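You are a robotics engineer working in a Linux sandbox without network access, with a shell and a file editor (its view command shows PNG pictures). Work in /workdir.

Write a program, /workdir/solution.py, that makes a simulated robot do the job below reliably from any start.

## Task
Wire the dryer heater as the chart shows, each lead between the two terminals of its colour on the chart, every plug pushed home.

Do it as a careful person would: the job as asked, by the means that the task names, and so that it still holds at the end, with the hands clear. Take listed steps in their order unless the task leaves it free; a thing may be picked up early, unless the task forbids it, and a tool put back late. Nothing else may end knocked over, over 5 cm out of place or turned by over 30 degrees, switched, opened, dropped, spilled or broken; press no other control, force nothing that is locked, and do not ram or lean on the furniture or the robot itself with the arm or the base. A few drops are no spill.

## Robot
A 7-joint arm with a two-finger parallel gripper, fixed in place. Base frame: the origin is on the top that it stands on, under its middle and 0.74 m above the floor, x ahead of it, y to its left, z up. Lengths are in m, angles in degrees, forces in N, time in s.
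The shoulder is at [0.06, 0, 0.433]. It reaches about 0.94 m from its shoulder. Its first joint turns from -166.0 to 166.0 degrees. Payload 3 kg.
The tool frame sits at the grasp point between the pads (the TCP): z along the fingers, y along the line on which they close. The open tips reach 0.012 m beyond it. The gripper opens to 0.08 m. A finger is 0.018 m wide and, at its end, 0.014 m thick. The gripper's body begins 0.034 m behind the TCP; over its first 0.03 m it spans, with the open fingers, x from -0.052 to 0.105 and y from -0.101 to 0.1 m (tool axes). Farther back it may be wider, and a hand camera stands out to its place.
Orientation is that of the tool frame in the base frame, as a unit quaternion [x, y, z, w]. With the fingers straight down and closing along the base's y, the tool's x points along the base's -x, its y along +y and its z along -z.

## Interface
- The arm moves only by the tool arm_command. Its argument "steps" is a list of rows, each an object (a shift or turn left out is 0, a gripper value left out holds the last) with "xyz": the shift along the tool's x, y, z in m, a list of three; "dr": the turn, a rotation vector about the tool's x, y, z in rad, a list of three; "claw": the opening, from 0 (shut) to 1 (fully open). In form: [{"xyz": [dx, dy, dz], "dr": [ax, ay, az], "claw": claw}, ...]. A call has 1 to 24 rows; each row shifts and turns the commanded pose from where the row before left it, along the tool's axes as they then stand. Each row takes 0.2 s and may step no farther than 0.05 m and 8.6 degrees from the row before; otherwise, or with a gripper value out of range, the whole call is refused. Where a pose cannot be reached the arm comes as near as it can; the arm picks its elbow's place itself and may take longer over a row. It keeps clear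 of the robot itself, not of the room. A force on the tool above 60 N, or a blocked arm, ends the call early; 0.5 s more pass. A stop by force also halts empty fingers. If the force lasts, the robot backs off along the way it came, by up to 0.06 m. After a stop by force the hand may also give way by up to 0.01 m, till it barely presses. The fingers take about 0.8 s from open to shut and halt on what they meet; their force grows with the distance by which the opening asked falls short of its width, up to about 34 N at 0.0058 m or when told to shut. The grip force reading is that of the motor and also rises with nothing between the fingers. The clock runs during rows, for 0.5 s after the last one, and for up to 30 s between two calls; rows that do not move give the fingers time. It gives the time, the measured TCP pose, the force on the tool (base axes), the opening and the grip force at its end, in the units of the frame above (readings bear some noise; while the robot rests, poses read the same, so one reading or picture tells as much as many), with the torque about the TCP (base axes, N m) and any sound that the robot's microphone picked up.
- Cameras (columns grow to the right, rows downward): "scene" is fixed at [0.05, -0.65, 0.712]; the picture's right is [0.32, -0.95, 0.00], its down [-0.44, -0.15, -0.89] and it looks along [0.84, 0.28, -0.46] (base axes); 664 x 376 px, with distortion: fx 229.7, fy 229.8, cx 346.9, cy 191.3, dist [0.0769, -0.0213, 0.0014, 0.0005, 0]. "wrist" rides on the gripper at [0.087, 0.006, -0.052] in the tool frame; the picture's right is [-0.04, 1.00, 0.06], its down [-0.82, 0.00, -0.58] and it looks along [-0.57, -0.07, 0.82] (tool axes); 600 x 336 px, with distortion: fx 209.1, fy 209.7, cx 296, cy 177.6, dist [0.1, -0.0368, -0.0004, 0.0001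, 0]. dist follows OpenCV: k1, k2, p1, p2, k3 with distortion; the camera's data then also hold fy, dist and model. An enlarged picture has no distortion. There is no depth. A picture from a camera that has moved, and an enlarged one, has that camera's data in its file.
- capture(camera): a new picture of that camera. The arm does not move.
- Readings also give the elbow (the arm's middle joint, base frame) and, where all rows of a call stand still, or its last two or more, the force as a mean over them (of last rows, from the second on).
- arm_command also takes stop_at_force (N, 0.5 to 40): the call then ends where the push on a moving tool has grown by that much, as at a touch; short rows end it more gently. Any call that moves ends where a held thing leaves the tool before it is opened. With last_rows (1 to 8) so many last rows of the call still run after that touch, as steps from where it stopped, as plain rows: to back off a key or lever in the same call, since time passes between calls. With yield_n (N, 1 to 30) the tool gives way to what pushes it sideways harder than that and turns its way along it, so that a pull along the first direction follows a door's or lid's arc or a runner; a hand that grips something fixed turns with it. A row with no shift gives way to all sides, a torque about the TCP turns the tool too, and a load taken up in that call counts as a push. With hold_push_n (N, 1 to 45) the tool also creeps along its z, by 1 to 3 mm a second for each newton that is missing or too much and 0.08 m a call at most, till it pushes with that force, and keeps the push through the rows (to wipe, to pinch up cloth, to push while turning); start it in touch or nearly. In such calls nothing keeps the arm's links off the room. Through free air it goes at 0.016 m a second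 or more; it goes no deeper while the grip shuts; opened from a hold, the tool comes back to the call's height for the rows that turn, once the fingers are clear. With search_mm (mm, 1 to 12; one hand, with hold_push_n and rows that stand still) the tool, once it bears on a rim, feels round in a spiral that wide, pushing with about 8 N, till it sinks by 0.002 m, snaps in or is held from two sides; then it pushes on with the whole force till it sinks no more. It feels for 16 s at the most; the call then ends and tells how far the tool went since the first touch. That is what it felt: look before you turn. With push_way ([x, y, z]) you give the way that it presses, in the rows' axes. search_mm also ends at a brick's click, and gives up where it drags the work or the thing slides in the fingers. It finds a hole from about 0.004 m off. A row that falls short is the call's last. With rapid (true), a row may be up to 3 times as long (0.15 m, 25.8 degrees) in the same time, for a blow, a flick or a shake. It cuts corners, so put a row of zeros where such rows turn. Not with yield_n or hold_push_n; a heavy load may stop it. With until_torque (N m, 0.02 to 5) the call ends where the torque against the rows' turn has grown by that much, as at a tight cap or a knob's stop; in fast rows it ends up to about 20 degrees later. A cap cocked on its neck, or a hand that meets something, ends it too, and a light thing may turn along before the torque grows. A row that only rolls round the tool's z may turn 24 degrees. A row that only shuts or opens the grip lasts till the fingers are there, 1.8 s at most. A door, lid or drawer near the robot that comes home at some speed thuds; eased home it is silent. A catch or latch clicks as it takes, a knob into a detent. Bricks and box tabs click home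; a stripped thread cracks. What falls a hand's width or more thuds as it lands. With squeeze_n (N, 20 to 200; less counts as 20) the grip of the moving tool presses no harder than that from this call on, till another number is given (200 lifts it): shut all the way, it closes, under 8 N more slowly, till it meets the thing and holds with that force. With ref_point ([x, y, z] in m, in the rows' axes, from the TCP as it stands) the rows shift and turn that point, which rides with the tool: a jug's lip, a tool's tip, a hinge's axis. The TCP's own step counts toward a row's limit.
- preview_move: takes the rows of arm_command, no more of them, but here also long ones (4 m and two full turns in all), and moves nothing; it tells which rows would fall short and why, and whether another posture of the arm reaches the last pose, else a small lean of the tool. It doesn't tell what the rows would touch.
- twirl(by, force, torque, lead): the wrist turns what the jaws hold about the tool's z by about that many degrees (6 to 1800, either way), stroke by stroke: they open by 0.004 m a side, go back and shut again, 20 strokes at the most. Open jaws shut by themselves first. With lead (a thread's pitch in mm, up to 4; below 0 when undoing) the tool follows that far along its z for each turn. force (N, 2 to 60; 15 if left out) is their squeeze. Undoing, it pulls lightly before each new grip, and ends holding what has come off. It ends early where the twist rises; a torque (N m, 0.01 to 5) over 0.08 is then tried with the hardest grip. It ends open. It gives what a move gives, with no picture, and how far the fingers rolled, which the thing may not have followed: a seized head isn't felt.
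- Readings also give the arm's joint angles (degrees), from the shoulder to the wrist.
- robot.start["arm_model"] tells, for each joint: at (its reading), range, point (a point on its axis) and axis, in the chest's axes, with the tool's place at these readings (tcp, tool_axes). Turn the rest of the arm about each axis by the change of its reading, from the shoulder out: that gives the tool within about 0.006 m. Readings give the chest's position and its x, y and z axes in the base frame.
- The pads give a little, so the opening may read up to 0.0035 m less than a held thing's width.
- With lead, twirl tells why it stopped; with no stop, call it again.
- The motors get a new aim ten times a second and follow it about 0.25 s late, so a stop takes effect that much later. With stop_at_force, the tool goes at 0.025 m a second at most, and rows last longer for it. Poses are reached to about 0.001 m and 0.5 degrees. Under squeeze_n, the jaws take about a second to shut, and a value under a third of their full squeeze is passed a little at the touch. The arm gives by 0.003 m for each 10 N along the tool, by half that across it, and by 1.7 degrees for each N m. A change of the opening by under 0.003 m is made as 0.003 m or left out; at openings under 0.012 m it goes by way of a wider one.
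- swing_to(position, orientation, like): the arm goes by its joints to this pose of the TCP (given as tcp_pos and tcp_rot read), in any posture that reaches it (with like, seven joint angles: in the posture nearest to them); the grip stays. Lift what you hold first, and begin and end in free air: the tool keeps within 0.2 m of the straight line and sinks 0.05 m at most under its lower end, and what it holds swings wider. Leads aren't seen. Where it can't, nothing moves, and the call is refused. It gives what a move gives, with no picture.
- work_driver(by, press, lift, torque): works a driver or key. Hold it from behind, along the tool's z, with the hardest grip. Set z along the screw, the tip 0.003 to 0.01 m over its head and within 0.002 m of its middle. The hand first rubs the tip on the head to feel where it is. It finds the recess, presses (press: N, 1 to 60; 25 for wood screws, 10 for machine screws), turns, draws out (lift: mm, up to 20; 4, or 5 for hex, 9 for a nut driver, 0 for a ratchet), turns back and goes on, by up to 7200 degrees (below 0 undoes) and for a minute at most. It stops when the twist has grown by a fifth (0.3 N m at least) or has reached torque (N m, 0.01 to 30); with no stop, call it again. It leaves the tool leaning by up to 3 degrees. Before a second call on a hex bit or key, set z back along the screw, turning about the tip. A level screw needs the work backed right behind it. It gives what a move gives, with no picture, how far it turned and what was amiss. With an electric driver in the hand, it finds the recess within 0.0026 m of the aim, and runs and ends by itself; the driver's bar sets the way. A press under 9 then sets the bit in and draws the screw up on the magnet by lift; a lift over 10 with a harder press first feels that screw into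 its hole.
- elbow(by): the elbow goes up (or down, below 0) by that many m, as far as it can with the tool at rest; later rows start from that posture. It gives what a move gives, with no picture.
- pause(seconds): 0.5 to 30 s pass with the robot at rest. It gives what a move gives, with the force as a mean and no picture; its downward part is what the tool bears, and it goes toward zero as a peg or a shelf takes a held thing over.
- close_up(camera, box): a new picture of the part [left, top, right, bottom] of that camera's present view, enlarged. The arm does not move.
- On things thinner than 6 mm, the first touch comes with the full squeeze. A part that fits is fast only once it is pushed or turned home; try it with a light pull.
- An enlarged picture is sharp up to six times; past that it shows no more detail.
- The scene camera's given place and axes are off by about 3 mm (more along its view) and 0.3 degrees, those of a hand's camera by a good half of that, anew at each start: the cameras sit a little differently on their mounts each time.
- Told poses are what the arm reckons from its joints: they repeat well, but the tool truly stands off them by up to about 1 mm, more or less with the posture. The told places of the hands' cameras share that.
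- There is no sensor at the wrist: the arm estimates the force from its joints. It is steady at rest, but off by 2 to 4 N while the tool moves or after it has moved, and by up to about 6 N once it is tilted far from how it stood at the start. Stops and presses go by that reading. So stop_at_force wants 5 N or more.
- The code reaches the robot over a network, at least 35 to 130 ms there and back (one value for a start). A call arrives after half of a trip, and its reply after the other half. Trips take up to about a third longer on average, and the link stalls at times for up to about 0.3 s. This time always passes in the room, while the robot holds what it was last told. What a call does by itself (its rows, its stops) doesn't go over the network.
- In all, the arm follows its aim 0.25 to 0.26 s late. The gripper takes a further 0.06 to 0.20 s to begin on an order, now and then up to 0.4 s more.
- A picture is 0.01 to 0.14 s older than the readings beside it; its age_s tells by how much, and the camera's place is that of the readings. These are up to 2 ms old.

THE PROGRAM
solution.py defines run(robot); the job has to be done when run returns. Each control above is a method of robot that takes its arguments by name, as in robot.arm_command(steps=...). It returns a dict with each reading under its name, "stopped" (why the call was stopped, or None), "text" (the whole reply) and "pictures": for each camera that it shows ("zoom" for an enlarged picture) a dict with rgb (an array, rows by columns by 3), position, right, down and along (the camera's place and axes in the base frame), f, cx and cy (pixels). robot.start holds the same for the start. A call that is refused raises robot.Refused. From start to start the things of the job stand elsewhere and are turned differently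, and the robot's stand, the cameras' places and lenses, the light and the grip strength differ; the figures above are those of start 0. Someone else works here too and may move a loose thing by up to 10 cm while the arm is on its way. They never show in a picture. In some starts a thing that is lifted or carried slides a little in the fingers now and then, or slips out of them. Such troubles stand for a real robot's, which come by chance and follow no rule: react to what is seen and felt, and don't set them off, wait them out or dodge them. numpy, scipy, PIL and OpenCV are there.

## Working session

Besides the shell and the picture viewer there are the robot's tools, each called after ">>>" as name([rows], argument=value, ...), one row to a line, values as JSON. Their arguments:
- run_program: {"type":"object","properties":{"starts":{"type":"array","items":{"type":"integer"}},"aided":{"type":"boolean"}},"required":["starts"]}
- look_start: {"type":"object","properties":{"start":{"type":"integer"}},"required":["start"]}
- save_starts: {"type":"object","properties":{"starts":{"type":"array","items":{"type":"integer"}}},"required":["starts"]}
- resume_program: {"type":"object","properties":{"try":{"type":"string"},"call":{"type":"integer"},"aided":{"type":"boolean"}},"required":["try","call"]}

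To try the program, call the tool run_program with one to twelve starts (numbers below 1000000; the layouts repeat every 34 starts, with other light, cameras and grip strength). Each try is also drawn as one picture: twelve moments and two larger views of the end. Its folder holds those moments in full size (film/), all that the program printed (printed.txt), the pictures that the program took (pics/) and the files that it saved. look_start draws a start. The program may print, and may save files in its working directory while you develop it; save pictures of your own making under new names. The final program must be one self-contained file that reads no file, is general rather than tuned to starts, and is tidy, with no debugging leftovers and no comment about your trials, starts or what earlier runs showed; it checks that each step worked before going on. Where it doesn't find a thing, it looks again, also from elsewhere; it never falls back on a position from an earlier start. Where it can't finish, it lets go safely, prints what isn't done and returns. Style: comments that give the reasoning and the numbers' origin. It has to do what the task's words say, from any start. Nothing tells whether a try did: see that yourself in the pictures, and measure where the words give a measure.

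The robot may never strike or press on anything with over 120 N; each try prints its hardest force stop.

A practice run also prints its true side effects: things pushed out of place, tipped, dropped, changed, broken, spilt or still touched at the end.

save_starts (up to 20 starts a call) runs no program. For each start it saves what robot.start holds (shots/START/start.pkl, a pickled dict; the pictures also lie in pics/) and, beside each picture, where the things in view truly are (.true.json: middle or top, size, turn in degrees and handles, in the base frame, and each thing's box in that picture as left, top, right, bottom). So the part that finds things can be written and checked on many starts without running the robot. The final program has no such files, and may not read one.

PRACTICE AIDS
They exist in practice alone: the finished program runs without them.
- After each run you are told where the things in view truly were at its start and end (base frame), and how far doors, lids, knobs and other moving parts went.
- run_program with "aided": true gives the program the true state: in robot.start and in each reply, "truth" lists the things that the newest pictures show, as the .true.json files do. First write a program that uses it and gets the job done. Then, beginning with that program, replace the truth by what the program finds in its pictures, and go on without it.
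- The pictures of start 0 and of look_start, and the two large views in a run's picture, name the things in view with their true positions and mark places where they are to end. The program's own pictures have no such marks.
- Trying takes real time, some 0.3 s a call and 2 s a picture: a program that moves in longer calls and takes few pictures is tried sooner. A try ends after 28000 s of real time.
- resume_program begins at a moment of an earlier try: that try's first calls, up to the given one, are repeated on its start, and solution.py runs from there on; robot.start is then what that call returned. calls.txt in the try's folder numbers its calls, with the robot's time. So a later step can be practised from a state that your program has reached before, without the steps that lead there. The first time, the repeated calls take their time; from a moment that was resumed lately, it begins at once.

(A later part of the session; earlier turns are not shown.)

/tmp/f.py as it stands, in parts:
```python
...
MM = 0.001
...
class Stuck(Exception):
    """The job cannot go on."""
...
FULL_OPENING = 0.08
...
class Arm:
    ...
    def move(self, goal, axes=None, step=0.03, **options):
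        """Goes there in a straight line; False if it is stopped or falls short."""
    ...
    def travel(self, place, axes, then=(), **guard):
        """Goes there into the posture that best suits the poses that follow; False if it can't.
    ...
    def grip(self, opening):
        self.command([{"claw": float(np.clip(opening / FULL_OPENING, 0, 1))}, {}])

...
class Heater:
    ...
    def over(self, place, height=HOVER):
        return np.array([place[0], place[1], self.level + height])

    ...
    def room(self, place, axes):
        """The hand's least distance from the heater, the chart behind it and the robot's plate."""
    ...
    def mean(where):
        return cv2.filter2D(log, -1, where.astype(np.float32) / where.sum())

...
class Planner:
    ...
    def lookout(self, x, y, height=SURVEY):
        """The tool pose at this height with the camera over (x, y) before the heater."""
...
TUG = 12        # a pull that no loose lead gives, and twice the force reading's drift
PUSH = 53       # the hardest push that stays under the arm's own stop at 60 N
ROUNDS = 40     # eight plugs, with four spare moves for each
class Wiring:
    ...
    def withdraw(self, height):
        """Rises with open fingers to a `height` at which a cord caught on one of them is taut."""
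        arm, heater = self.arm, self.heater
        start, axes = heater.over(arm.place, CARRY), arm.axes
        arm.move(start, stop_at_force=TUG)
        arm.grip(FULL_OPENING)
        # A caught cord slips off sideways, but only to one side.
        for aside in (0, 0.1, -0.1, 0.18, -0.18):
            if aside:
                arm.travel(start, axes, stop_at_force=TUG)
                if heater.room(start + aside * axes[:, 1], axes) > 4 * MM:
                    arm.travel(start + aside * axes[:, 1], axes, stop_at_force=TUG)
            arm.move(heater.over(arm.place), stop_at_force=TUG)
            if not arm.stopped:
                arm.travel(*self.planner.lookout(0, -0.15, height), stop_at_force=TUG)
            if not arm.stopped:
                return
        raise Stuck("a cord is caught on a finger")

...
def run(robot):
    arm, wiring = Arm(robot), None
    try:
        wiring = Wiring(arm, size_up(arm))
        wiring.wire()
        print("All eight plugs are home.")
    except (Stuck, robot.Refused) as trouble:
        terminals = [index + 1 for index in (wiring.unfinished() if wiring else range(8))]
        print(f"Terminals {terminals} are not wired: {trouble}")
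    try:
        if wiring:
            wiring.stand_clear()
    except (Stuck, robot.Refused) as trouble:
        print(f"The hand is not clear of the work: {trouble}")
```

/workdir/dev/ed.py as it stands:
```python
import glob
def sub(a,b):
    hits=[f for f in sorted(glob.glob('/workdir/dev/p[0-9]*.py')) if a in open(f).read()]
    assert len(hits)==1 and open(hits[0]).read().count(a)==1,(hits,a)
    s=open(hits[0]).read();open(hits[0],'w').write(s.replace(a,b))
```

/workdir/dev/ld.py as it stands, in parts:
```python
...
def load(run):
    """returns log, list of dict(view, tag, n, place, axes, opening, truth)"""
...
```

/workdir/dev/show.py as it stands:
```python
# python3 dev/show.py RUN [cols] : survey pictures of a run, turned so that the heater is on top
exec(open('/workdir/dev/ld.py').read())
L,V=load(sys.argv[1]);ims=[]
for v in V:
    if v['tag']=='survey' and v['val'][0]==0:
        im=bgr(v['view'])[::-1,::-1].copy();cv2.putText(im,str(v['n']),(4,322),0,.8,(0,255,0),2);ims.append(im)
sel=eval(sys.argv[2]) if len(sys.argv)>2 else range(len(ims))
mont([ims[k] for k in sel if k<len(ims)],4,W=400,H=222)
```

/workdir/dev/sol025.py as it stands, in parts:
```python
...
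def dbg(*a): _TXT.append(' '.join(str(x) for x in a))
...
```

```bash
cd /workdir; python3 dev/show.py 038_start82 "[2,3,4,5,6,7,8,10]"; grep "^SURVEY" runs/038_start82/dbg.txt | sed -n 4,9p | grep -o "red\[[^/]*/[0-9.]*" | tr '\n' ' '; echo; dev/rg 038_start82 183 200 | cut -c1-150 | head -12; dev/rg 038_start82 231 236 | head -6
```

```text
red[  42. -166.]-81/0.93 red[  53. -162.]-66/0.00 red[  74. -192.]-105/0.99 red[  83. -193.]-87/0.00 red[  50. -144.]-75/0.96 red[  61. -139.]-54/0.00 red[  68. -194.]-105/0.97 red[  78. -195.]-93/0.00 red[  42. -100.]-69/0.97 red[ 53. -94.]-69/0.00 red[ -14. -150.]-105/0.97 red[ -86. -297.]-153/0.00 
SURVEY bla[-258. -72.]21/0.94 bla[-116. -46.]-21/0.83 red[ 42. -166.]-81/0.93 yel[-138. -172.]3/1.00 yel[-194. -172.]3/0.95 blu[ 10. -106.]-63/1.00 bl
BURDEN {'black': np.float64(2.0) 'red': np.float64(0.4) 'yellow': np.float64(2.0)}
#184 preview_move would fall short: row 1 2 (row 1: joint 7 at its end (1 is at the shoulder); short by 0.01 m and 4.0 degrees; another posture of the
HOLD red [ -5. -173.] dist 47 skew 0 lean 0 cost -1.33 clutter 0.27
travel [0.5369 0.0118 0.123 ] -165 [ -10. 26. 9. 139. -15. 15. -183.] 0.0
#185 swing 0 262.5 [0.5155 0.0092 0.2581] [1.3 -2.1 1.2] 0.0797 [-14 3 12 143 29 38 -8]
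#186 swing 0 264.8 [0.5229 0.0097 0.2132] [2.9 -1.9 -0.7] 0.0797 [-16 10 15 143 20 28 -70]
#187 swing 0 266.9 [0.5303 0.0107 0.1676] [1.1 -1.3 0.8] 0.0797 [-15 18 15 142 4 20 -127]
#188 swing 0 269.1 [0.5369 0.0118 0.1228] [2.8 -2.2 3.0] 0.0797 [-9 26 8 138 -14 15 -183]
travel [0.5162 0.089 0.123 ] -165 [ 0. 25. 8. 141. -14. 14. -173.] 0.0
#191 swing 0 271.7 [0.5166 0.0895 0.1228] [1.2 -2.3 -0.1] 0.0797 [0 25 8 141 -15 14 -172]
CORD -1 2 0.76
SURVEY bla[-258. -72.]21/0.92 bla[-116. -46.]-21/0.82 red[ 74. -192.]-105/0.99 yel[-138. -170.]3/1.00 yel[-194. -172.]3/0.96 blu[ 56. -78.]-57/1.00 bl
BURDEN {'black': np.float64(2.0) 'red': np.float64(0.7) 'yellow': np.float64(2.0)}
HOLD red [ 38. -184.] dist 37 skew 200 lean 0 cost -1.12 clutter 0.13
travel [0.4926 0.0204 0.123 ] 14 [ 3. 22. -1. 148. 1. 10. -12.] 0.0
#233 swing 0 328.1 [0.5008 0.0145 0.213] [1.7 -3.8 0.3] 0.0801 [2 7 -1 147 28 28 15]
#234 swing 0 329.6 [0.4925 0.0202 0.1227] [2.7 -1.9 2.6] 0.0801 [3 22 0 147 0 10 -11]
```

View /tmp/m.png

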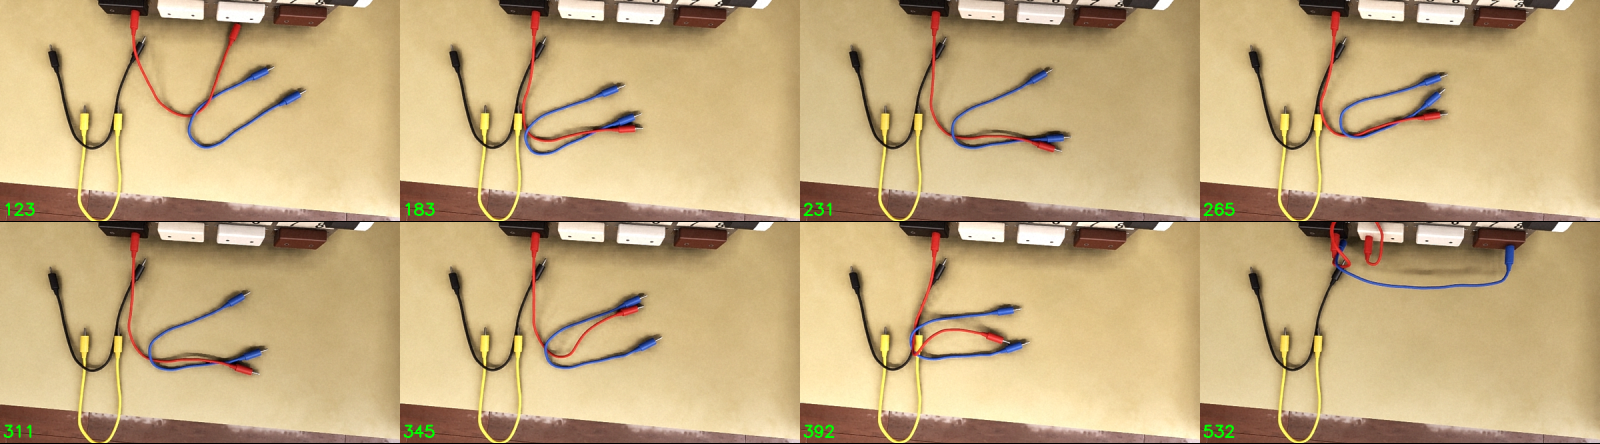

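```bash
cd /workdir/dev; python3 - <<'EOF'
from ed import sub
s=open('p7_wire.py').read()
a=s.index("        arm.move(start, stop_at_force=TUG)\n        arm.grip(FULL_OPENING)");b=s.index('        raise Stuck("a cord is caught')
sub(s[a:b],'''        # A cord that is drawn tight round a finger needs a firmer pull to slide off.
        if not arm.move(start, stop_at_force=TUG):
            arm.move(start, stop_at_force=FIRM_TUG)
        arm.grip(FULL_OPENING)
        # One that hangs on a finger slips off sideways, but only to one side.
        for limit, aside in itertools.product((TUG, FIRM_TUG), (0, 0.1, -0.1, 0.18, -0.18)):
            if aside:
                arm.travel(start, axes, stop_at_force=limit)
                if heater.room(start + aside * axes[:, 1], axes) > 4 * MM:
                    arm.travel(start + aside * axes[:, 1], axes, stop_at_force=limit)
            arm.move(heater.over(arm.place), stop_at_force=limit)
            if not arm.stopped:
                arm.travel(*self.planner.lookout(0, -0.15, height), stop_at_force=limit)
            if not arm.stopped:
                return
            dbg('SNAG', aside)
''')
sub('''PUSH = 53 ''','''FIRM_TUG = 30   # half of the arm's own stop: the last resort against a caught cord
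PUSH = 53 ''')
sub('''print(f"Terminals {terminals} are not wired: {trouble}")''','''print(f"Stopped because {trouble}. Terminals still to be wired: {terminals}")''')
EOF
cd ..; dev/mk; dev/final /tmp/f.py; cat > /tmp/k.py <<'EOF'
import pickle,glob,cv2,numpy as np,collections
D=collections.defaultdict(list)
for f in glob.glob('/workdir/set/*.pkl'):
    e=pickle.load(open(f,'rb'))[0];m=np.median(cv2.imdecode(e['rgb'],1)[200:330,500:780].reshape(-1,3),0)
    D[int(f.split('start')[1][:-4])%34].append(m[2]/m[1])
print(sorted((round(float(np.mean(v)),2),k) for k,v in D.items()))
EOF
python3 /tmp/k.py
```

```text
1639 lines
[(0.57, 10), (0.58, 18), (0.59, 29), (0.65, 4), (0.68, 2), (0.69, 7), (0.7, 17), (0.7, 30), (0.71, 3), (0.71, 11), (0.72, 24), (0.73, 33), (0.74, 27), (0.75, 16), (0.75, 25), (0.75, 26), (0.75, 32), (0.76, 13), (0.76, 15), (0.77, 14), (0.77, 23), (0.77, 31), (0.78, 28), (0.79, 6), (0.79, 8), (0.81, 20), (0.82, 12), (0.83, 19), (0.84, 9), (0.87, 22)]
```

```bash
cd /workdir; ls; ls dev; ls runs | tail -5; wc -l solution.py; cat dev/mk dev/final
```

```text
__pycache__
dev
pics
runs
set
shots
solution.py
start0
all.py
drags.py
ed.py
final
ld.py
lib0.py
lib1.py
mk
mkset.py
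mont.py
old1
old2
old3
p1_core.py
p2_arm.py
p3_find.py
p4_see.py
p5_job.py
p6_plan.py
p7_wire.py
rec.py
rg
show.py
sol025.py
t_burden.py
t_burden2.py
t_col.py
t_fing.py
t_fit.py
t_flip.py
t_link.py
t_plan.py
t_score.py
t_turn.py
t_yel.py
t_yel2.py
t_yel3.py
t_yel4.py
tri.py
tx
ty
x1.py
x2.py
x3.py
x4.py
038_start67
038_start74
038_start77
038_start82
039_start67
1706 solution.py
#!/bin/bash
cd /workdir; cat dev/p[0-9]*.py "$@" dev/rec.py > solution.py; python3 -m pyflakes solution.py 2>/dev/null; python3 -m py_compile solution.py
#!/usr/bin/env python3
import glob,re,sys
s=''.join(open(f).read() for f in sorted(glob.glob('/workdir/dev/p[0-9]*.py')))
s=''.join(l for l in s.splitlines(True) if not re.match(r'\s*(dbg|keep)\(',l)).replace('Refused as e:','Refused:')
assert 'dbg' not in s and 'keep(' not in s
out=sys.argv[1] if len(sys.argv)>1 else '/workdir/solution.py'
open(out,'w').write(s);compile(s,out,'exec')
for k,l in enumerate(s.splitlines(),1):
    if len(l)>100: print(k,l)
print(len(s.splitlines()),'lines')
```

>>> run_program(starts=[67,101,44,52,63,72,36,41,85,64,45,58])

```text
start 67: the program ran to its end; ended at 969 s after 677 calls; force stops 0; side effects: none; picture: runs/040_start67/film.png
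truly, at the start (base frame, m): yellow lead middle [0.175, -0.253, -0.007]; yellow plug middle [0.185, -0.151, -0.004], turned -21.0 degrees; yellow plug middle [0.237, -0.172, -0.004], turned -21.0 degrees; black lead middle [0.337, -0.241, -0.007]; black plug middle [0.302, -0.144, -0.004], turned 4.0 degrees; black plug middle [0.358, -0.14, -0.004], turned 4.0 degrees; red lead middle [0.479, -0.255, -0.005]; red plug middle [0.482, -0.155, -0.004], turned -17.0 degrees; red plug middle [0.535, -0.171, -0.004], turned -17.0 degrees; blue lead middle [0.426, -0.332, -0.007]; blue plug middle [0.458, -0.234, -0.004], turned -34.0 degrees; blue plug middle [0.504, -0.265, -0.004], turned -34.0 degrees
truly, at the end (base frame, m): yellow lead middle [0.445, -0.202, 0.018]; yellow plug middle [0.527, -0.144, 0.034], turned -14.0 degrees; yellow plug middle [0.395, -0.111, 0.034], turned -14.0 degrees; black lead middle [0.393, -0.13, 0.032]; black plug middle [0.278, -0.081, 0.034], turned -13.0 degrees; black plug middle [0.444, -0.123, 0.034], turned -13.0 degrees; red lead middle [0.34, -0.18, 0.023]; red plug middle [0.36, -0.103, 0.034], turned -15.0 degrees; red plug middle [0.311, -0.09, 0.034], turned -14.0 degrees; blue lead middle [0.496, -0.236, 0.014]; blue plug middle [0.477, -0.134, 0.034], turned -15.0 degrees; blue plug middle [0.561, -0.153, 0.034], turned -14.0 degrees; wiring chart middle [0.599, 0.128, 0.127], turned -6.0 degrees
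All eight plugs are home.
rounds 12
real 1045 cpu 49

start 101: the program ran to its end; ended at 775 s after 551 calls; force stops 0; side effects: none; picture: runs/040_start101/film.png
truly, at the start (base frame, m): yellow lead middle [0.175, -0.253, -0.007]; yellow plug middle [0.185, -0.151, -0.004], turned -21.0 degrees; yellow plug middle [0.237, -0.172, -0.004], turned -21.0 degrees; black lead middle [0.337, -0.241, -0.007]; black plug middle [0.302, -0.144, -0.004], turned 4.0 degrees; black plug middle [0.358, -0.14, -0.004], turned 4.0 degrees; red lead middle [0.479, -0.255, -0.005]; red plug middle [0.482, -0.155, -0.004], turned -17.0 degrees; red plug middle [0.535, -0.171, -0.004], turned -17.0 degrees; blue lead middle [0.426, -0.332, -0.007]; blue plug middle [0.458, -0.234, -0.004], turned -34.0 degrees; blue plug middle [0.504, -0.265, -0.004], turned -34.0 degrees; wiring chart middle [0.599, 0.128, 0.127], turned -6.0 degrees
truly, at the end (base frame, m): yellow lead middle [0.441, -0.205, 0.022]; yellow plug middle [0.527, -0.144, 0.034], turned -15.0 degrees; yellow plug middle [0.395, -0.111, 0.034], turned -14.0 degrees; black lead middle [0.339, -0.187, 0.013]; black plug middle [0.278, -0.081, 0.034], turned -14.0 degrees; black plug middle [0.443, -0.124, 0.034], turned -15.0 degrees; red lead middle [0.314, -0.181, 0.018]; red plug middle [0.361, -0.102, 0.034], turned -15.0 degrees; red plug middle [0.311, -0.09, 0.034], turned -14.0 degrees; blue lead middle [0.496, -0.235, 0.014]; blue plug middle [0.478, -0.132, 0.034], turned -14.0 degrees; blue plug middle [0.561, -0.154, 0.034], turned -14.0 degrees; wiring chart middle [0.599, 0.128, 0.127], turned -6.0 degrees
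All eight plugs are home.
rounds 10
real 731 cpu 42

start 44: the program ran to its end; ended at 790 s after 559 calls; force stops 0; side effects: none; picture: runs/040_start44/film.png
truly, at the start (base frame, m): yellow lead middle [0.207, -0.277, -0.003]; yellow plug middle [0.24, -0.182, 0.0], turned -35.0 degrees; yellow plug middle [0.286, -0.214, 0.0], turned -35.0 degrees; black lead middle [0.249, -0.356, -0.003]; black plug middle [0.311, -0.276, 0.0], turned -54.0 degrees; black plug middle [0.344, -0.321, 0.0], turned -54.0 degrees; red lead middle [0.367, -0.459, -0.003]; red plug middle [0.392, -0.361, 0.0], turned -31.0 degrees; red plug middle [0.44, -0.39, 0.0], turned -31.0 degrees; blue lead middle [0.551, -0.515, -0.003]; blue plug middle [0.578, -0.417, 0.0], turned -31.0 degrees; blue plug middle [0.626, -0.446, 0.0], turned -31.0 degrees; wiring chart middle [0.501, 0.02, 0.134], turned -45.0 degrees
truly, at the end (base frame, m): yellow lead middle [0.428, -0.32, 0.059]; yellow plug middle [0.5, -0.339, 0.037], turned -40.0 degrees; yellow plug middle [0.399, -0.258, 0.036], turned -40.0 degrees; black lead middle [0.325, -0.293, 0.026]; black plug middle [0.31, -0.185, 0.036], turned -39.0 degrees; black plug middle [0.437, -0.288, 0.036], turned 142.0 degrees; red lead middle [0.294, -0.294, 0.017]; red plug middle [0.336, -0.205, 0.036], turned -39.0 degrees; red plug middle [0.373, -0.236, 0.036], turned -39.0 degrees; blue lead middle [0.434, -0.408, 0.017]; blue plug middle [0.463, -0.309, 0.036], turned -39.0 degrees; blue plug middle [0.526, -0.361, 0.036], turned -39.0 degrees; wiring chart middle [0.501, 0.02, 0.134], turned -45.0 degrees
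All eight plugs are home.
rounds 11
real 902 cpu 39

start 52: the program ran to its end; ended at 717 s after 489 calls; force stops 0; side effects: none; picture: runs/040_start52/film.png
truly, at the start (base frame, m): yellow lead middle [0.317, 0.218, -0.006]; yellow plug middle [0.22, 0.25, -0.003], turned 56.0 degrees; yellow plug middle [0.251, 0.296, -0.003], turned 56.0 degrees; black lead middle [0.336, 0.34, -0.006]; black plug middle [0.241, 0.38, -0.003], turned 51.0 degrees; black plug middle [0.276, 0.423, -0.003], turned 51.0 degrees; red lead middle [0.384, 0.476, -0.006]; red plug middle [0.282, 0.47, -0.003], turned 77.0 degrees; red plug middle [0.294, 0.525, -0.003], turned 77.0 degrees; blue lead middle [0.475, 0.502, -0.006]; blue plug middle [0.41, 0.583, -0.003], turned 24.0 degrees; blue plug middle [0.462, 0.604, -0.003], turned 22.0 degrees; wiring chart middle [0.074, 0.666, 0.13], turned 53.0 degrees
truly, at the end (base frame, m): yellow lead middle [0.318, 0.464, 0.02]; yellow plug middle [0.289, 0.561, 0.036], turned 57.0 degrees; yellow plug middle [0.214, 0.443, 0.036], turned 58.0 degrees; black lead middle [0.268, 0.363, 0.019]; black plug middle [0.145, 0.339, 0.036], turned 57.0 degrees; black plug middle [0.242, 0.486, 0.036], turned 57.0 degrees; red lead middle [0.26, 0.36, 0.031]; red plug middle [0.193, 0.413, 0.036], turned 57.0 degrees; red plug middle [0.165, 0.369, 0.036], turned 58.0 degrees; blue lead middle [0.366, 0.501, 0.015]; blue plug middle [0.262, 0.516, 0.036], turned 57.0 degrees; blue plug middle [0.31, 0.59, 0.036], turned 57.0 degrees; wiring chart middle [0.074, 0.666, 0.13], turned 53.0 degrees
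All eight plugs are home.
rounds 10
real 697 cpu 39

start 63: the program ran to its end; ended at 850 s after 548 calls; force stops 0; side effects: none; picture: runs/040_start63/film.png
truly, at the start (base frame, m): yellow lead middle [0.263, 0.256, -0.004]; yellow plug middle [0.176, 0.309, -0.001], turned 43.0 degrees; yellow plug middle [0.216, 0.347, -0.001], turned 43.0 degrees; black lead middle [0.381, 0.317, -0.004]; black plug middle [0.299, 0.378, -0.001], turned 37.0 degrees; black plug middle [0.344, 0.412, -0.001], turned 37.0 degrees; red lead middle [0.44, 0.443, -0.004]; red plug middle [0.35, 0.492, -0.001], turned 46.0 degrees; red plug middle [0.389, 0.532, -0.001], turned 46.0 degrees; blue lead middle [0.525, 0.446, -0.004]; blue plug middle [0.479, 0.537, -0.001], turned 11.0 degrees; blue plug middle [0.534, 0.548, -0.001], turned 11.0 degrees
truly, at the end (base frame, m): yellow lead middle [0.377, 0.448, 0.024]; yellow plug middle [0.362, 0.549, 0.037], turned 49.0 degrees; yellow plug middle [0.272, 0.446, 0.037], turned 49.0 degrees; black lead middle [0.314, 0.361, 0.016]; black plug middle [0.192, 0.355, 0.037], turned 49.0 degrees; black plug middle [0.305, 0.484, 0.037], turned 48.0 degrees; red lead middle [0.297, 0.338, 0.022]; red plug middle [0.248, 0.42, 0.037], turned 48.0 degrees; red plug middle [0.215, 0.382, 0.037], turned 49.0 degrees; blue lead middle [0.428, 0.48, 0.017]; blue plug middle [0.329, 0.51, 0.037], turned 49.0 degrees; blue plug middle [0.385, 0.575, 0.037], turned 49.0 degrees; wiring chart middle [0.113, 0.689, 0.135], turned 32.0 degrees
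All eight plugs are home.
rounds 12
real 800 cpu 55

start 72: the program ran to its end; ended at 753 s after 529 calls; force stops 0; side effects: none; picture: runs/040_start72/film.png
truly, at the start (base frame, m): yellow lead middle [0.39, -0.014, 0.0]; yellow plug middle [0.335, 0.072, 0.003], turned 17.0 degrees; yellow plug middle [0.389, 0.088, 0.003], turned 17.0 degrees; black lead middle [0.47, -0.01, 0.0]; black plug middle [0.468, 0.092, 0.003], turned -14.0 degrees; black plug middle [0.521, 0.079, 0.003], turned -18.0 degrees; red lead middle [0.551, 0.022, 0.0]; red plug middle [0.567, 0.123, 0.003], turned -25.0 degrees; red plug middle [0.618, 0.099, 0.003], turned -25.0 degrees; blue lead middle [0.768, -0.031, 0.0]; blue plug middle [0.699, 0.045, 0.003], turned 26.0 degrees; blue plug middle [0.749, 0.07, 0.003], turned 26.0 degrees
truly, at the end (base frame, m): yellow lead middle [0.582, 0.087, 0.026]; yellow plug middle [0.635, 0.172, 0.041], turned 7.0 degrees; yellow plug middle [0.502, 0.154, 0.041], turned 8.0 degrees; black lead middle [0.482, 0.063, 0.024]; black plug middle [0.384, 0.139, 0.041], turned 8.0 degrees; black plug middle [0.552, 0.161, 0.041], turned 7.0 degrees; red lead middle [0.454, 0.059, 0.021]; red plug middle [0.468, 0.15, 0.041], turned 7.0 degrees; red plug middle [0.419, 0.143, 0.041], turned 8.0 degrees; blue lead middle [0.639, 0.076, 0.021]; blue plug middle [0.586, 0.165, 0.041], turned 7.0 degrees; blue plug middle [0.669, 0.176, 0.041], turned 7.0 degrees; wiring chart middle [0.452, 0.42, 0.14], turned 14.0 degrees
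All eight plugs are home.
rounds 10
real 744 cpu 39

start 36: the program ran to its end; ended at 709 s after 496 calls; force stops 0; side effects: none; picture: runs/040_start36/film.png
truly, at the start (base frame, m): yellow lead middle [0.363, 0.232, -0.007]; yellow plug middle [0.261, 0.231, -0.004], turned 75.0 degrees; yellow plug middle [0.276, 0.285, -0.004], turned 75.0 degrees; black lead middle [0.314, 0.315, -0.007]; black plug middle [0.217, 0.357, -0.004], turned 40.0 degrees; black plug middle [0.26, 0.393, -0.004], turned 40.0 degrees; red lead middle [0.341, 0.444, -0.007]; red plug middle [0.266, 0.513, -0.004], turned 32.0 degrees; red plug middle [0.314, 0.542, -0.004], turned 32.0 degrees; blue lead middle [0.447, 0.584, -0.007]; blue plug middle [0.346, 0.601, -0.004], turned 65.0 degrees; blue plug middle [0.37, 0.651, -0.004], turned 65.0 degrees; wiring chart middle [-0.045, 0.564, 0.118], turned 62.0 degrees
truly, at the end (base frame, m): yellow lead middle [0.298, 0.477, 0.023]; yellow plug middle [0.263, 0.573, 0.034], turned 60.0 degrees; yellow plug middle [0.195, 0.457, 0.034], turned 61.0 degrees; black lead middle [0.257, 0.39, 0.014]; black plug middle [0.136, 0.353, 0.034], turned 60.0 degrees; black plug middle [0.22, 0.5, 0.034], turned 59.0 degrees; red lead middle [0.251, 0.36, 0.016]; red plug middle [0.154, 0.383, 0.034], turned 60.0 degrees; red plug middle [0.178, 0.427, 0.034], turned 60.0 degrees; blue lead middle [0.341, 0.518, 0.014]; blue plug middle [0.238, 0.529, 0.034], turned 60.0 degrees; blue plug middle [0.28, 0.603, 0.034], turned 60.0 degrees; wiring chart middle [-0.045, 0.564, 0.118], turned 62.0 degrees
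All eight plugs are home.
rounds 10
real 682 cpu 37

start 41: the program ran to its end; ended at 643 s after 443 calls; force stops 0; side effects: none; picture: runs/040_start41/film.png
truly, at the start (base frame, m): yellow lead middle [0.34, 0.193, -0.001]; yellow plug middle [0.239, 0.18, 0.002], turned 81.0 degrees; yellow plug middle [0.248, 0.236, 0.002], turned 81.0 degrees; black lead middle [0.419, 0.304, -0.001]; black plug middle [0.325, 0.344, 0.002], turned 51.0 degrees; black plug middle [0.36, 0.387, 0.002], turned 51.0 degrees; red lead middle [0.514, 0.42, 0.001]; red plug middle [0.416, 0.418, 0.002], turned 75.0 degrees; red plug middle [0.422, 0.468, 0.002], turned 74.0 degrees; blue lead middle [0.529, 0.447, -0.001]; blue plug middle [0.448, 0.512, 0.002], turned 36.0 degrees; blue plug middle [0.495, 0.541, 0.002], turned 38.0 degrees
truly, at the end (base frame, m): yellow lead middle [0.372, 0.43, 0.026]; yellow plug middle [0.355, 0.531, 0.039], turned 48.0 degrees; yellow plug middle [0.268, 0.43, 0.039], turned 50.0 degrees; black lead middle [0.311, 0.346, 0.019]; black plug middle [0.19, 0.341, 0.039], turned 49.0 degrees; black plug middle [0.3, 0.467, 0.039], turned 49.0 degrees; red lead middle [0.3, 0.322, 0.02]; red plug middle [0.212, 0.367, 0.039], turned 49.0 degrees; red plug middle [0.245, 0.404, 0.039], turned 49.0 degrees; blue lead middle [0.422, 0.461, 0.022]; blue plug middle [0.323, 0.493, 0.039], turned 49.0 degrees; blue plug middle [0.377, 0.557, 0.039], turned 49.0 degrees; wiring chart middle [0.058, 0.591, 0.128], turned 39.0 degrees
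All eight plugs are home.
rounds 9
real 606 cpu 36

start 85: the program ran to its end; ended at 890 s after 594 calls; force stops 0; side effects: none; picture: runs/040_start85/film.png
truly, at the start (base frame, m): yellow lead middle [0.201, 0.18, 0.0]; yellow plug middle [0.117, 0.238, 0.003], turned 40.0 degrees; yellow plug middle [0.159, 0.274, 0.003], turned 40.0 degrees; black lead middle [0.409, 0.244, 0.0]; black plug middle [0.312, 0.279, 0.003], turned 54.0 degrees; black plug middle [0.345, 0.324, 0.003], turned 54.0 degrees; red lead middle [0.494, 0.36, 0.0]; red plug middle [0.393, 0.381, 0.003], turned 62.0 degrees; red plug middle [0.419, 0.43, 0.003], turned 62.0 degrees; blue lead middle [0.519, 0.591, 0.0]; blue plug middle [0.427, 0.635, 0.003], turned 49.0 degrees; blue plug middle [0.464, 0.677, 0.003], turned 49.0 degrees
truly, at the end (base frame, m): yellow lead middle [0.379, 0.419, 0.025]; yellow plug middle [0.362, 0.518, 0.041], turned 50.0 degrees; yellow plug middle [0.275, 0.413, 0.041], turned 51.0 degrees; black lead middle [0.32, 0.329, 0.023]; black plug middle [0.197, 0.321, 0.041], turned 50.0 degrees; black plug middle [0.307, 0.452, 0.04], turned 50.0 degrees; red lead middle [0.302, 0.307, 0.021]; red plug middle [0.252, 0.386, 0.041], turned 49.0 degrees; red plug middle [0.22, 0.348, 0.041], turned 51.0 degrees; blue lead middle [0.431, 0.45, 0.021]; blue plug middle [0.329, 0.479, 0.041], turned 50.0 degrees; blue plug middle [0.385, 0.544, 0.041], turned 50.0 degrees; wiring chart middle [0.146, 0.659, 0.127], turned 45.0 degrees
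All eight plugs are home.
rounds 13
real 857 cpu 48

start 64: the program ran to its end; ended at 790 s after 525 calls; force stops 0; side effects: none; picture: runs/040_start64/film.png
truly, at the start (base frame, m): yellow lead middle [0.133, -0.305, -0.001]; yellow plug middle [0.207, -0.235, 0.002], turned -62.0 degrees; yellow plug middle [0.233, -0.285, 0.002], turned -62.0 degrees; black lead middle [0.094, -0.501, -0.001]; black plug middle [0.167, -0.43, 0.002], turned -61.0 degrees; black plug middle [0.194, -0.479, 0.002], turned -61.0 degrees; red lead middle [0.094, -0.608, -0.001]; red plug middle [0.162, -0.532, 0.002], turned -58.0 degrees; red plug middle [0.192, -0.579, 0.002], turned -58.0 degrees; blue lead middle [0.245, -0.728, -0.001]; blue plug middle [0.306, -0.646, 0.002], turned -52.0 degrees; blue plug middle [0.34, -0.69, 0.002], turned -52.0 degrees; wiring chart middle [0.563, -0.411, 0.127], turned -87.0 degrees
truly, at the end (base frame, m): yellow lead middle [0.21, -0.523, 0.027]; yellow plug middle [0.302, -0.566, 0.039], turned -77.0 degrees; yellow plug middle [0.27, -0.438, 0.039], turned -76.0 degrees; black lead middle [0.177, -0.424, 0.019]; black plug middle [0.243, -0.323, 0.039], turned -76.0 degrees; black plug middle [0.282, -0.485, 0.039], turned -77.0 degrees; red lead middle [0.169, -0.401, 0.024]; red plug middle [0.262, -0.404, 0.039], turned -77.0 degrees; red plug middle [0.251, -0.356, 0.039], turned -76.0 degrees; blue lead middle [0.207, -0.581, 0.019]; blue plug middle [0.29, -0.519, 0.039], turned -76.0 degrees; blue plug middle [0.31, -0.6, 0.039], turned -77.0 degrees; wiring chart middle [0.563, -0.411, 0.127], turned -87.0 degrees
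All eight plugs are home.
rounds 11
real 730 cpu 39

start 45: the program ran to its end; ended at 669 s after 461 calls; force stops 0; side effects: none; picture: runs/040_start45/film.png
truly, at the start (base frame, m): yellow lead middle [0.018, -0.358, -0.001]; yellow plug middle [0.108, -0.309, 0.003], turned -77.0 degrees; yellow plug middle [0.12, -0.363, 0.003], turned -77.0 degrees; black lead middle [0.206, -0.382, 0.0]; black plug middle [0.282, -0.313, 0.003], turned -64.0 degrees; black plug middle [0.307, -0.363, 0.003], turned -64.0 degrees; red lead middle [0.208, -0.515, 0.0]; red plug middle [0.285, -0.447, 0.003], turned -65.0 degrees; red plug middle [0.309, -0.497, 0.003], turned -65.0 degrees; blue lead middle [0.356, -0.595, 0.0]; blue plug middle [0.454, -0.563, 0.003], turned -88.0 degrees; blue plug middle [0.456, -0.619, 0.003], turned -88.0 degrees; wiring chart middle [0.47, -0.143, 0.124], turned -44.0 degrees
truly, at the end (base frame, m): yellow lead middle [0.296, -0.455, 0.029]; yellow plug middle [0.398, -0.473, 0.042], turned -60.0 degrees; yellow plug middle [0.327, -0.353, 0.042], turned -59.0 degrees; black lead middle [0.232, -0.366, 0.021]; black plug middle [0.263, -0.247, 0.042], turned -59.0 degrees; black plug middle [0.352, -0.398, 0.042], turned -60.0 degrees; red lead middle [0.216, -0.343, 0.027]; red plug middle [0.308, -0.322, 0.042], turned -60.0 degrees; red plug middle [0.282, -0.277, 0.042], turned -59.0 degrees; blue lead middle [0.304, -0.497, 0.023]; blue plug middle [0.371, -0.428, 0.042], turned -60.0 degrees; blue plug middle [0.414, -0.505, 0.042], turned -60.0 degrees; wiring chart middle [0.47, -0.143, 0.124], turned -44.0 degrees
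All eight plugs are home.
rounds 9
real 646 cpu 31

start 58: the program ran to its end; ended at 810 s after 570 calls; force stops 0; side effects: none; picture: runs/040_start58/film.png
truly, at the start (base frame, m): yellow lead middle [0.537, 0.537, -0.005]; yellow plug middle [0.598, 0.456, -0.001], turned -159.0 degrees; yellow plug middle [0.545, 0.436, -0.001], turned -159.0 degrees; black lead middle [0.382, 0.452, -0.005]; black plug middle [0.417, 0.357, -0.001], turned -176.0 degrees; black plug middle [0.361, 0.353, -0.001], turned -176.0 degrees; red lead middle [0.198, 0.383, -0.005]; red plug middle [0.289, 0.337, -0.001], turned -133.0 degrees; red plug middle [0.251, 0.296, -0.001], turned -133.0 degrees; blue lead middle [0.132, 0.271, -0.005]; blue plug middle [0.22, 0.219, -0.001], turned -137.0 degrees; blue plug middle [0.179, 0.18, -0.001], turned -137.0 degrees
truly, at the end (base frame, m): yellow lead middle [0.306, 0.255, 0.041]; yellow plug middle [0.307, 0.223, 0.035], turned -145.0 degrees; yellow plug middle [0.417, 0.298, 0.036], turned -145.0 degrees; black lead middle [0.397, 0.39, 0.016]; black plug middle [0.515, 0.363, 0.035], turned -145.0 degrees; black plug middle [0.377, 0.27, 0.035], turned -146.0 degrees; red lead middle [0.418, 0.406, 0.02]; red plug middle [0.446, 0.317, 0.035], turned -146.0 degrees; red plug middle [0.487, 0.344, 0.036], turned -146.0 degrees; blue lead middle [0.29, 0.248, 0.032]; blue plug middle [0.348, 0.251, 0.036], turned -146.0 degrees; blue plug middle [0.279, 0.204, 0.036], turned -146.0 degrees; wiring chart middle [0.614, 0.101, 0.136], turned -136.0 degrees
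All eight plugs are home.
rounds 10
real 820 cpu 33
```

```bash
cd /workdir; dev/ty runs/040_* 2>&1 | cut -c1-220 | head -120
```

```text
== 040_start101
== 040_start36
== 040_start41
== 040_start44
 @450 black [22 -135] c-2.94 z4.8 y-71 p0.3 0.82 T-1.5 -6.3 G9.9 ENTER 5 [-0.3 9.8 0.2] PUSH 16.4 26N snap SNAG 0 SNAG 0.1 SNAG -0.1 SNAG 0.18 SNAG -0.18 |
== 040_start45
== 040_start52
== 040_start58
== 040_start63
== 040_start64
== 040_start67
 @400 blue [-6 -139] s-20 c-2.34 cl0.60 z5.1 y67 p1.8 0.75 B -20 0 0.6 T-1.1 -6.1 G10.6 ENTER 6 [-0.5 8.9 0.2] PUSH 18.2 53N set() g6:-6.1 0.6 PUSH -10.1 55N set() PRESS 0.0066 S |
== 040_start72
== 040_start85
 @498 black [-83 -176] d47 s20 c-1.43 C B 20 0 0.0 T-1.4 -3.0 G0.0 FAILED S |
```

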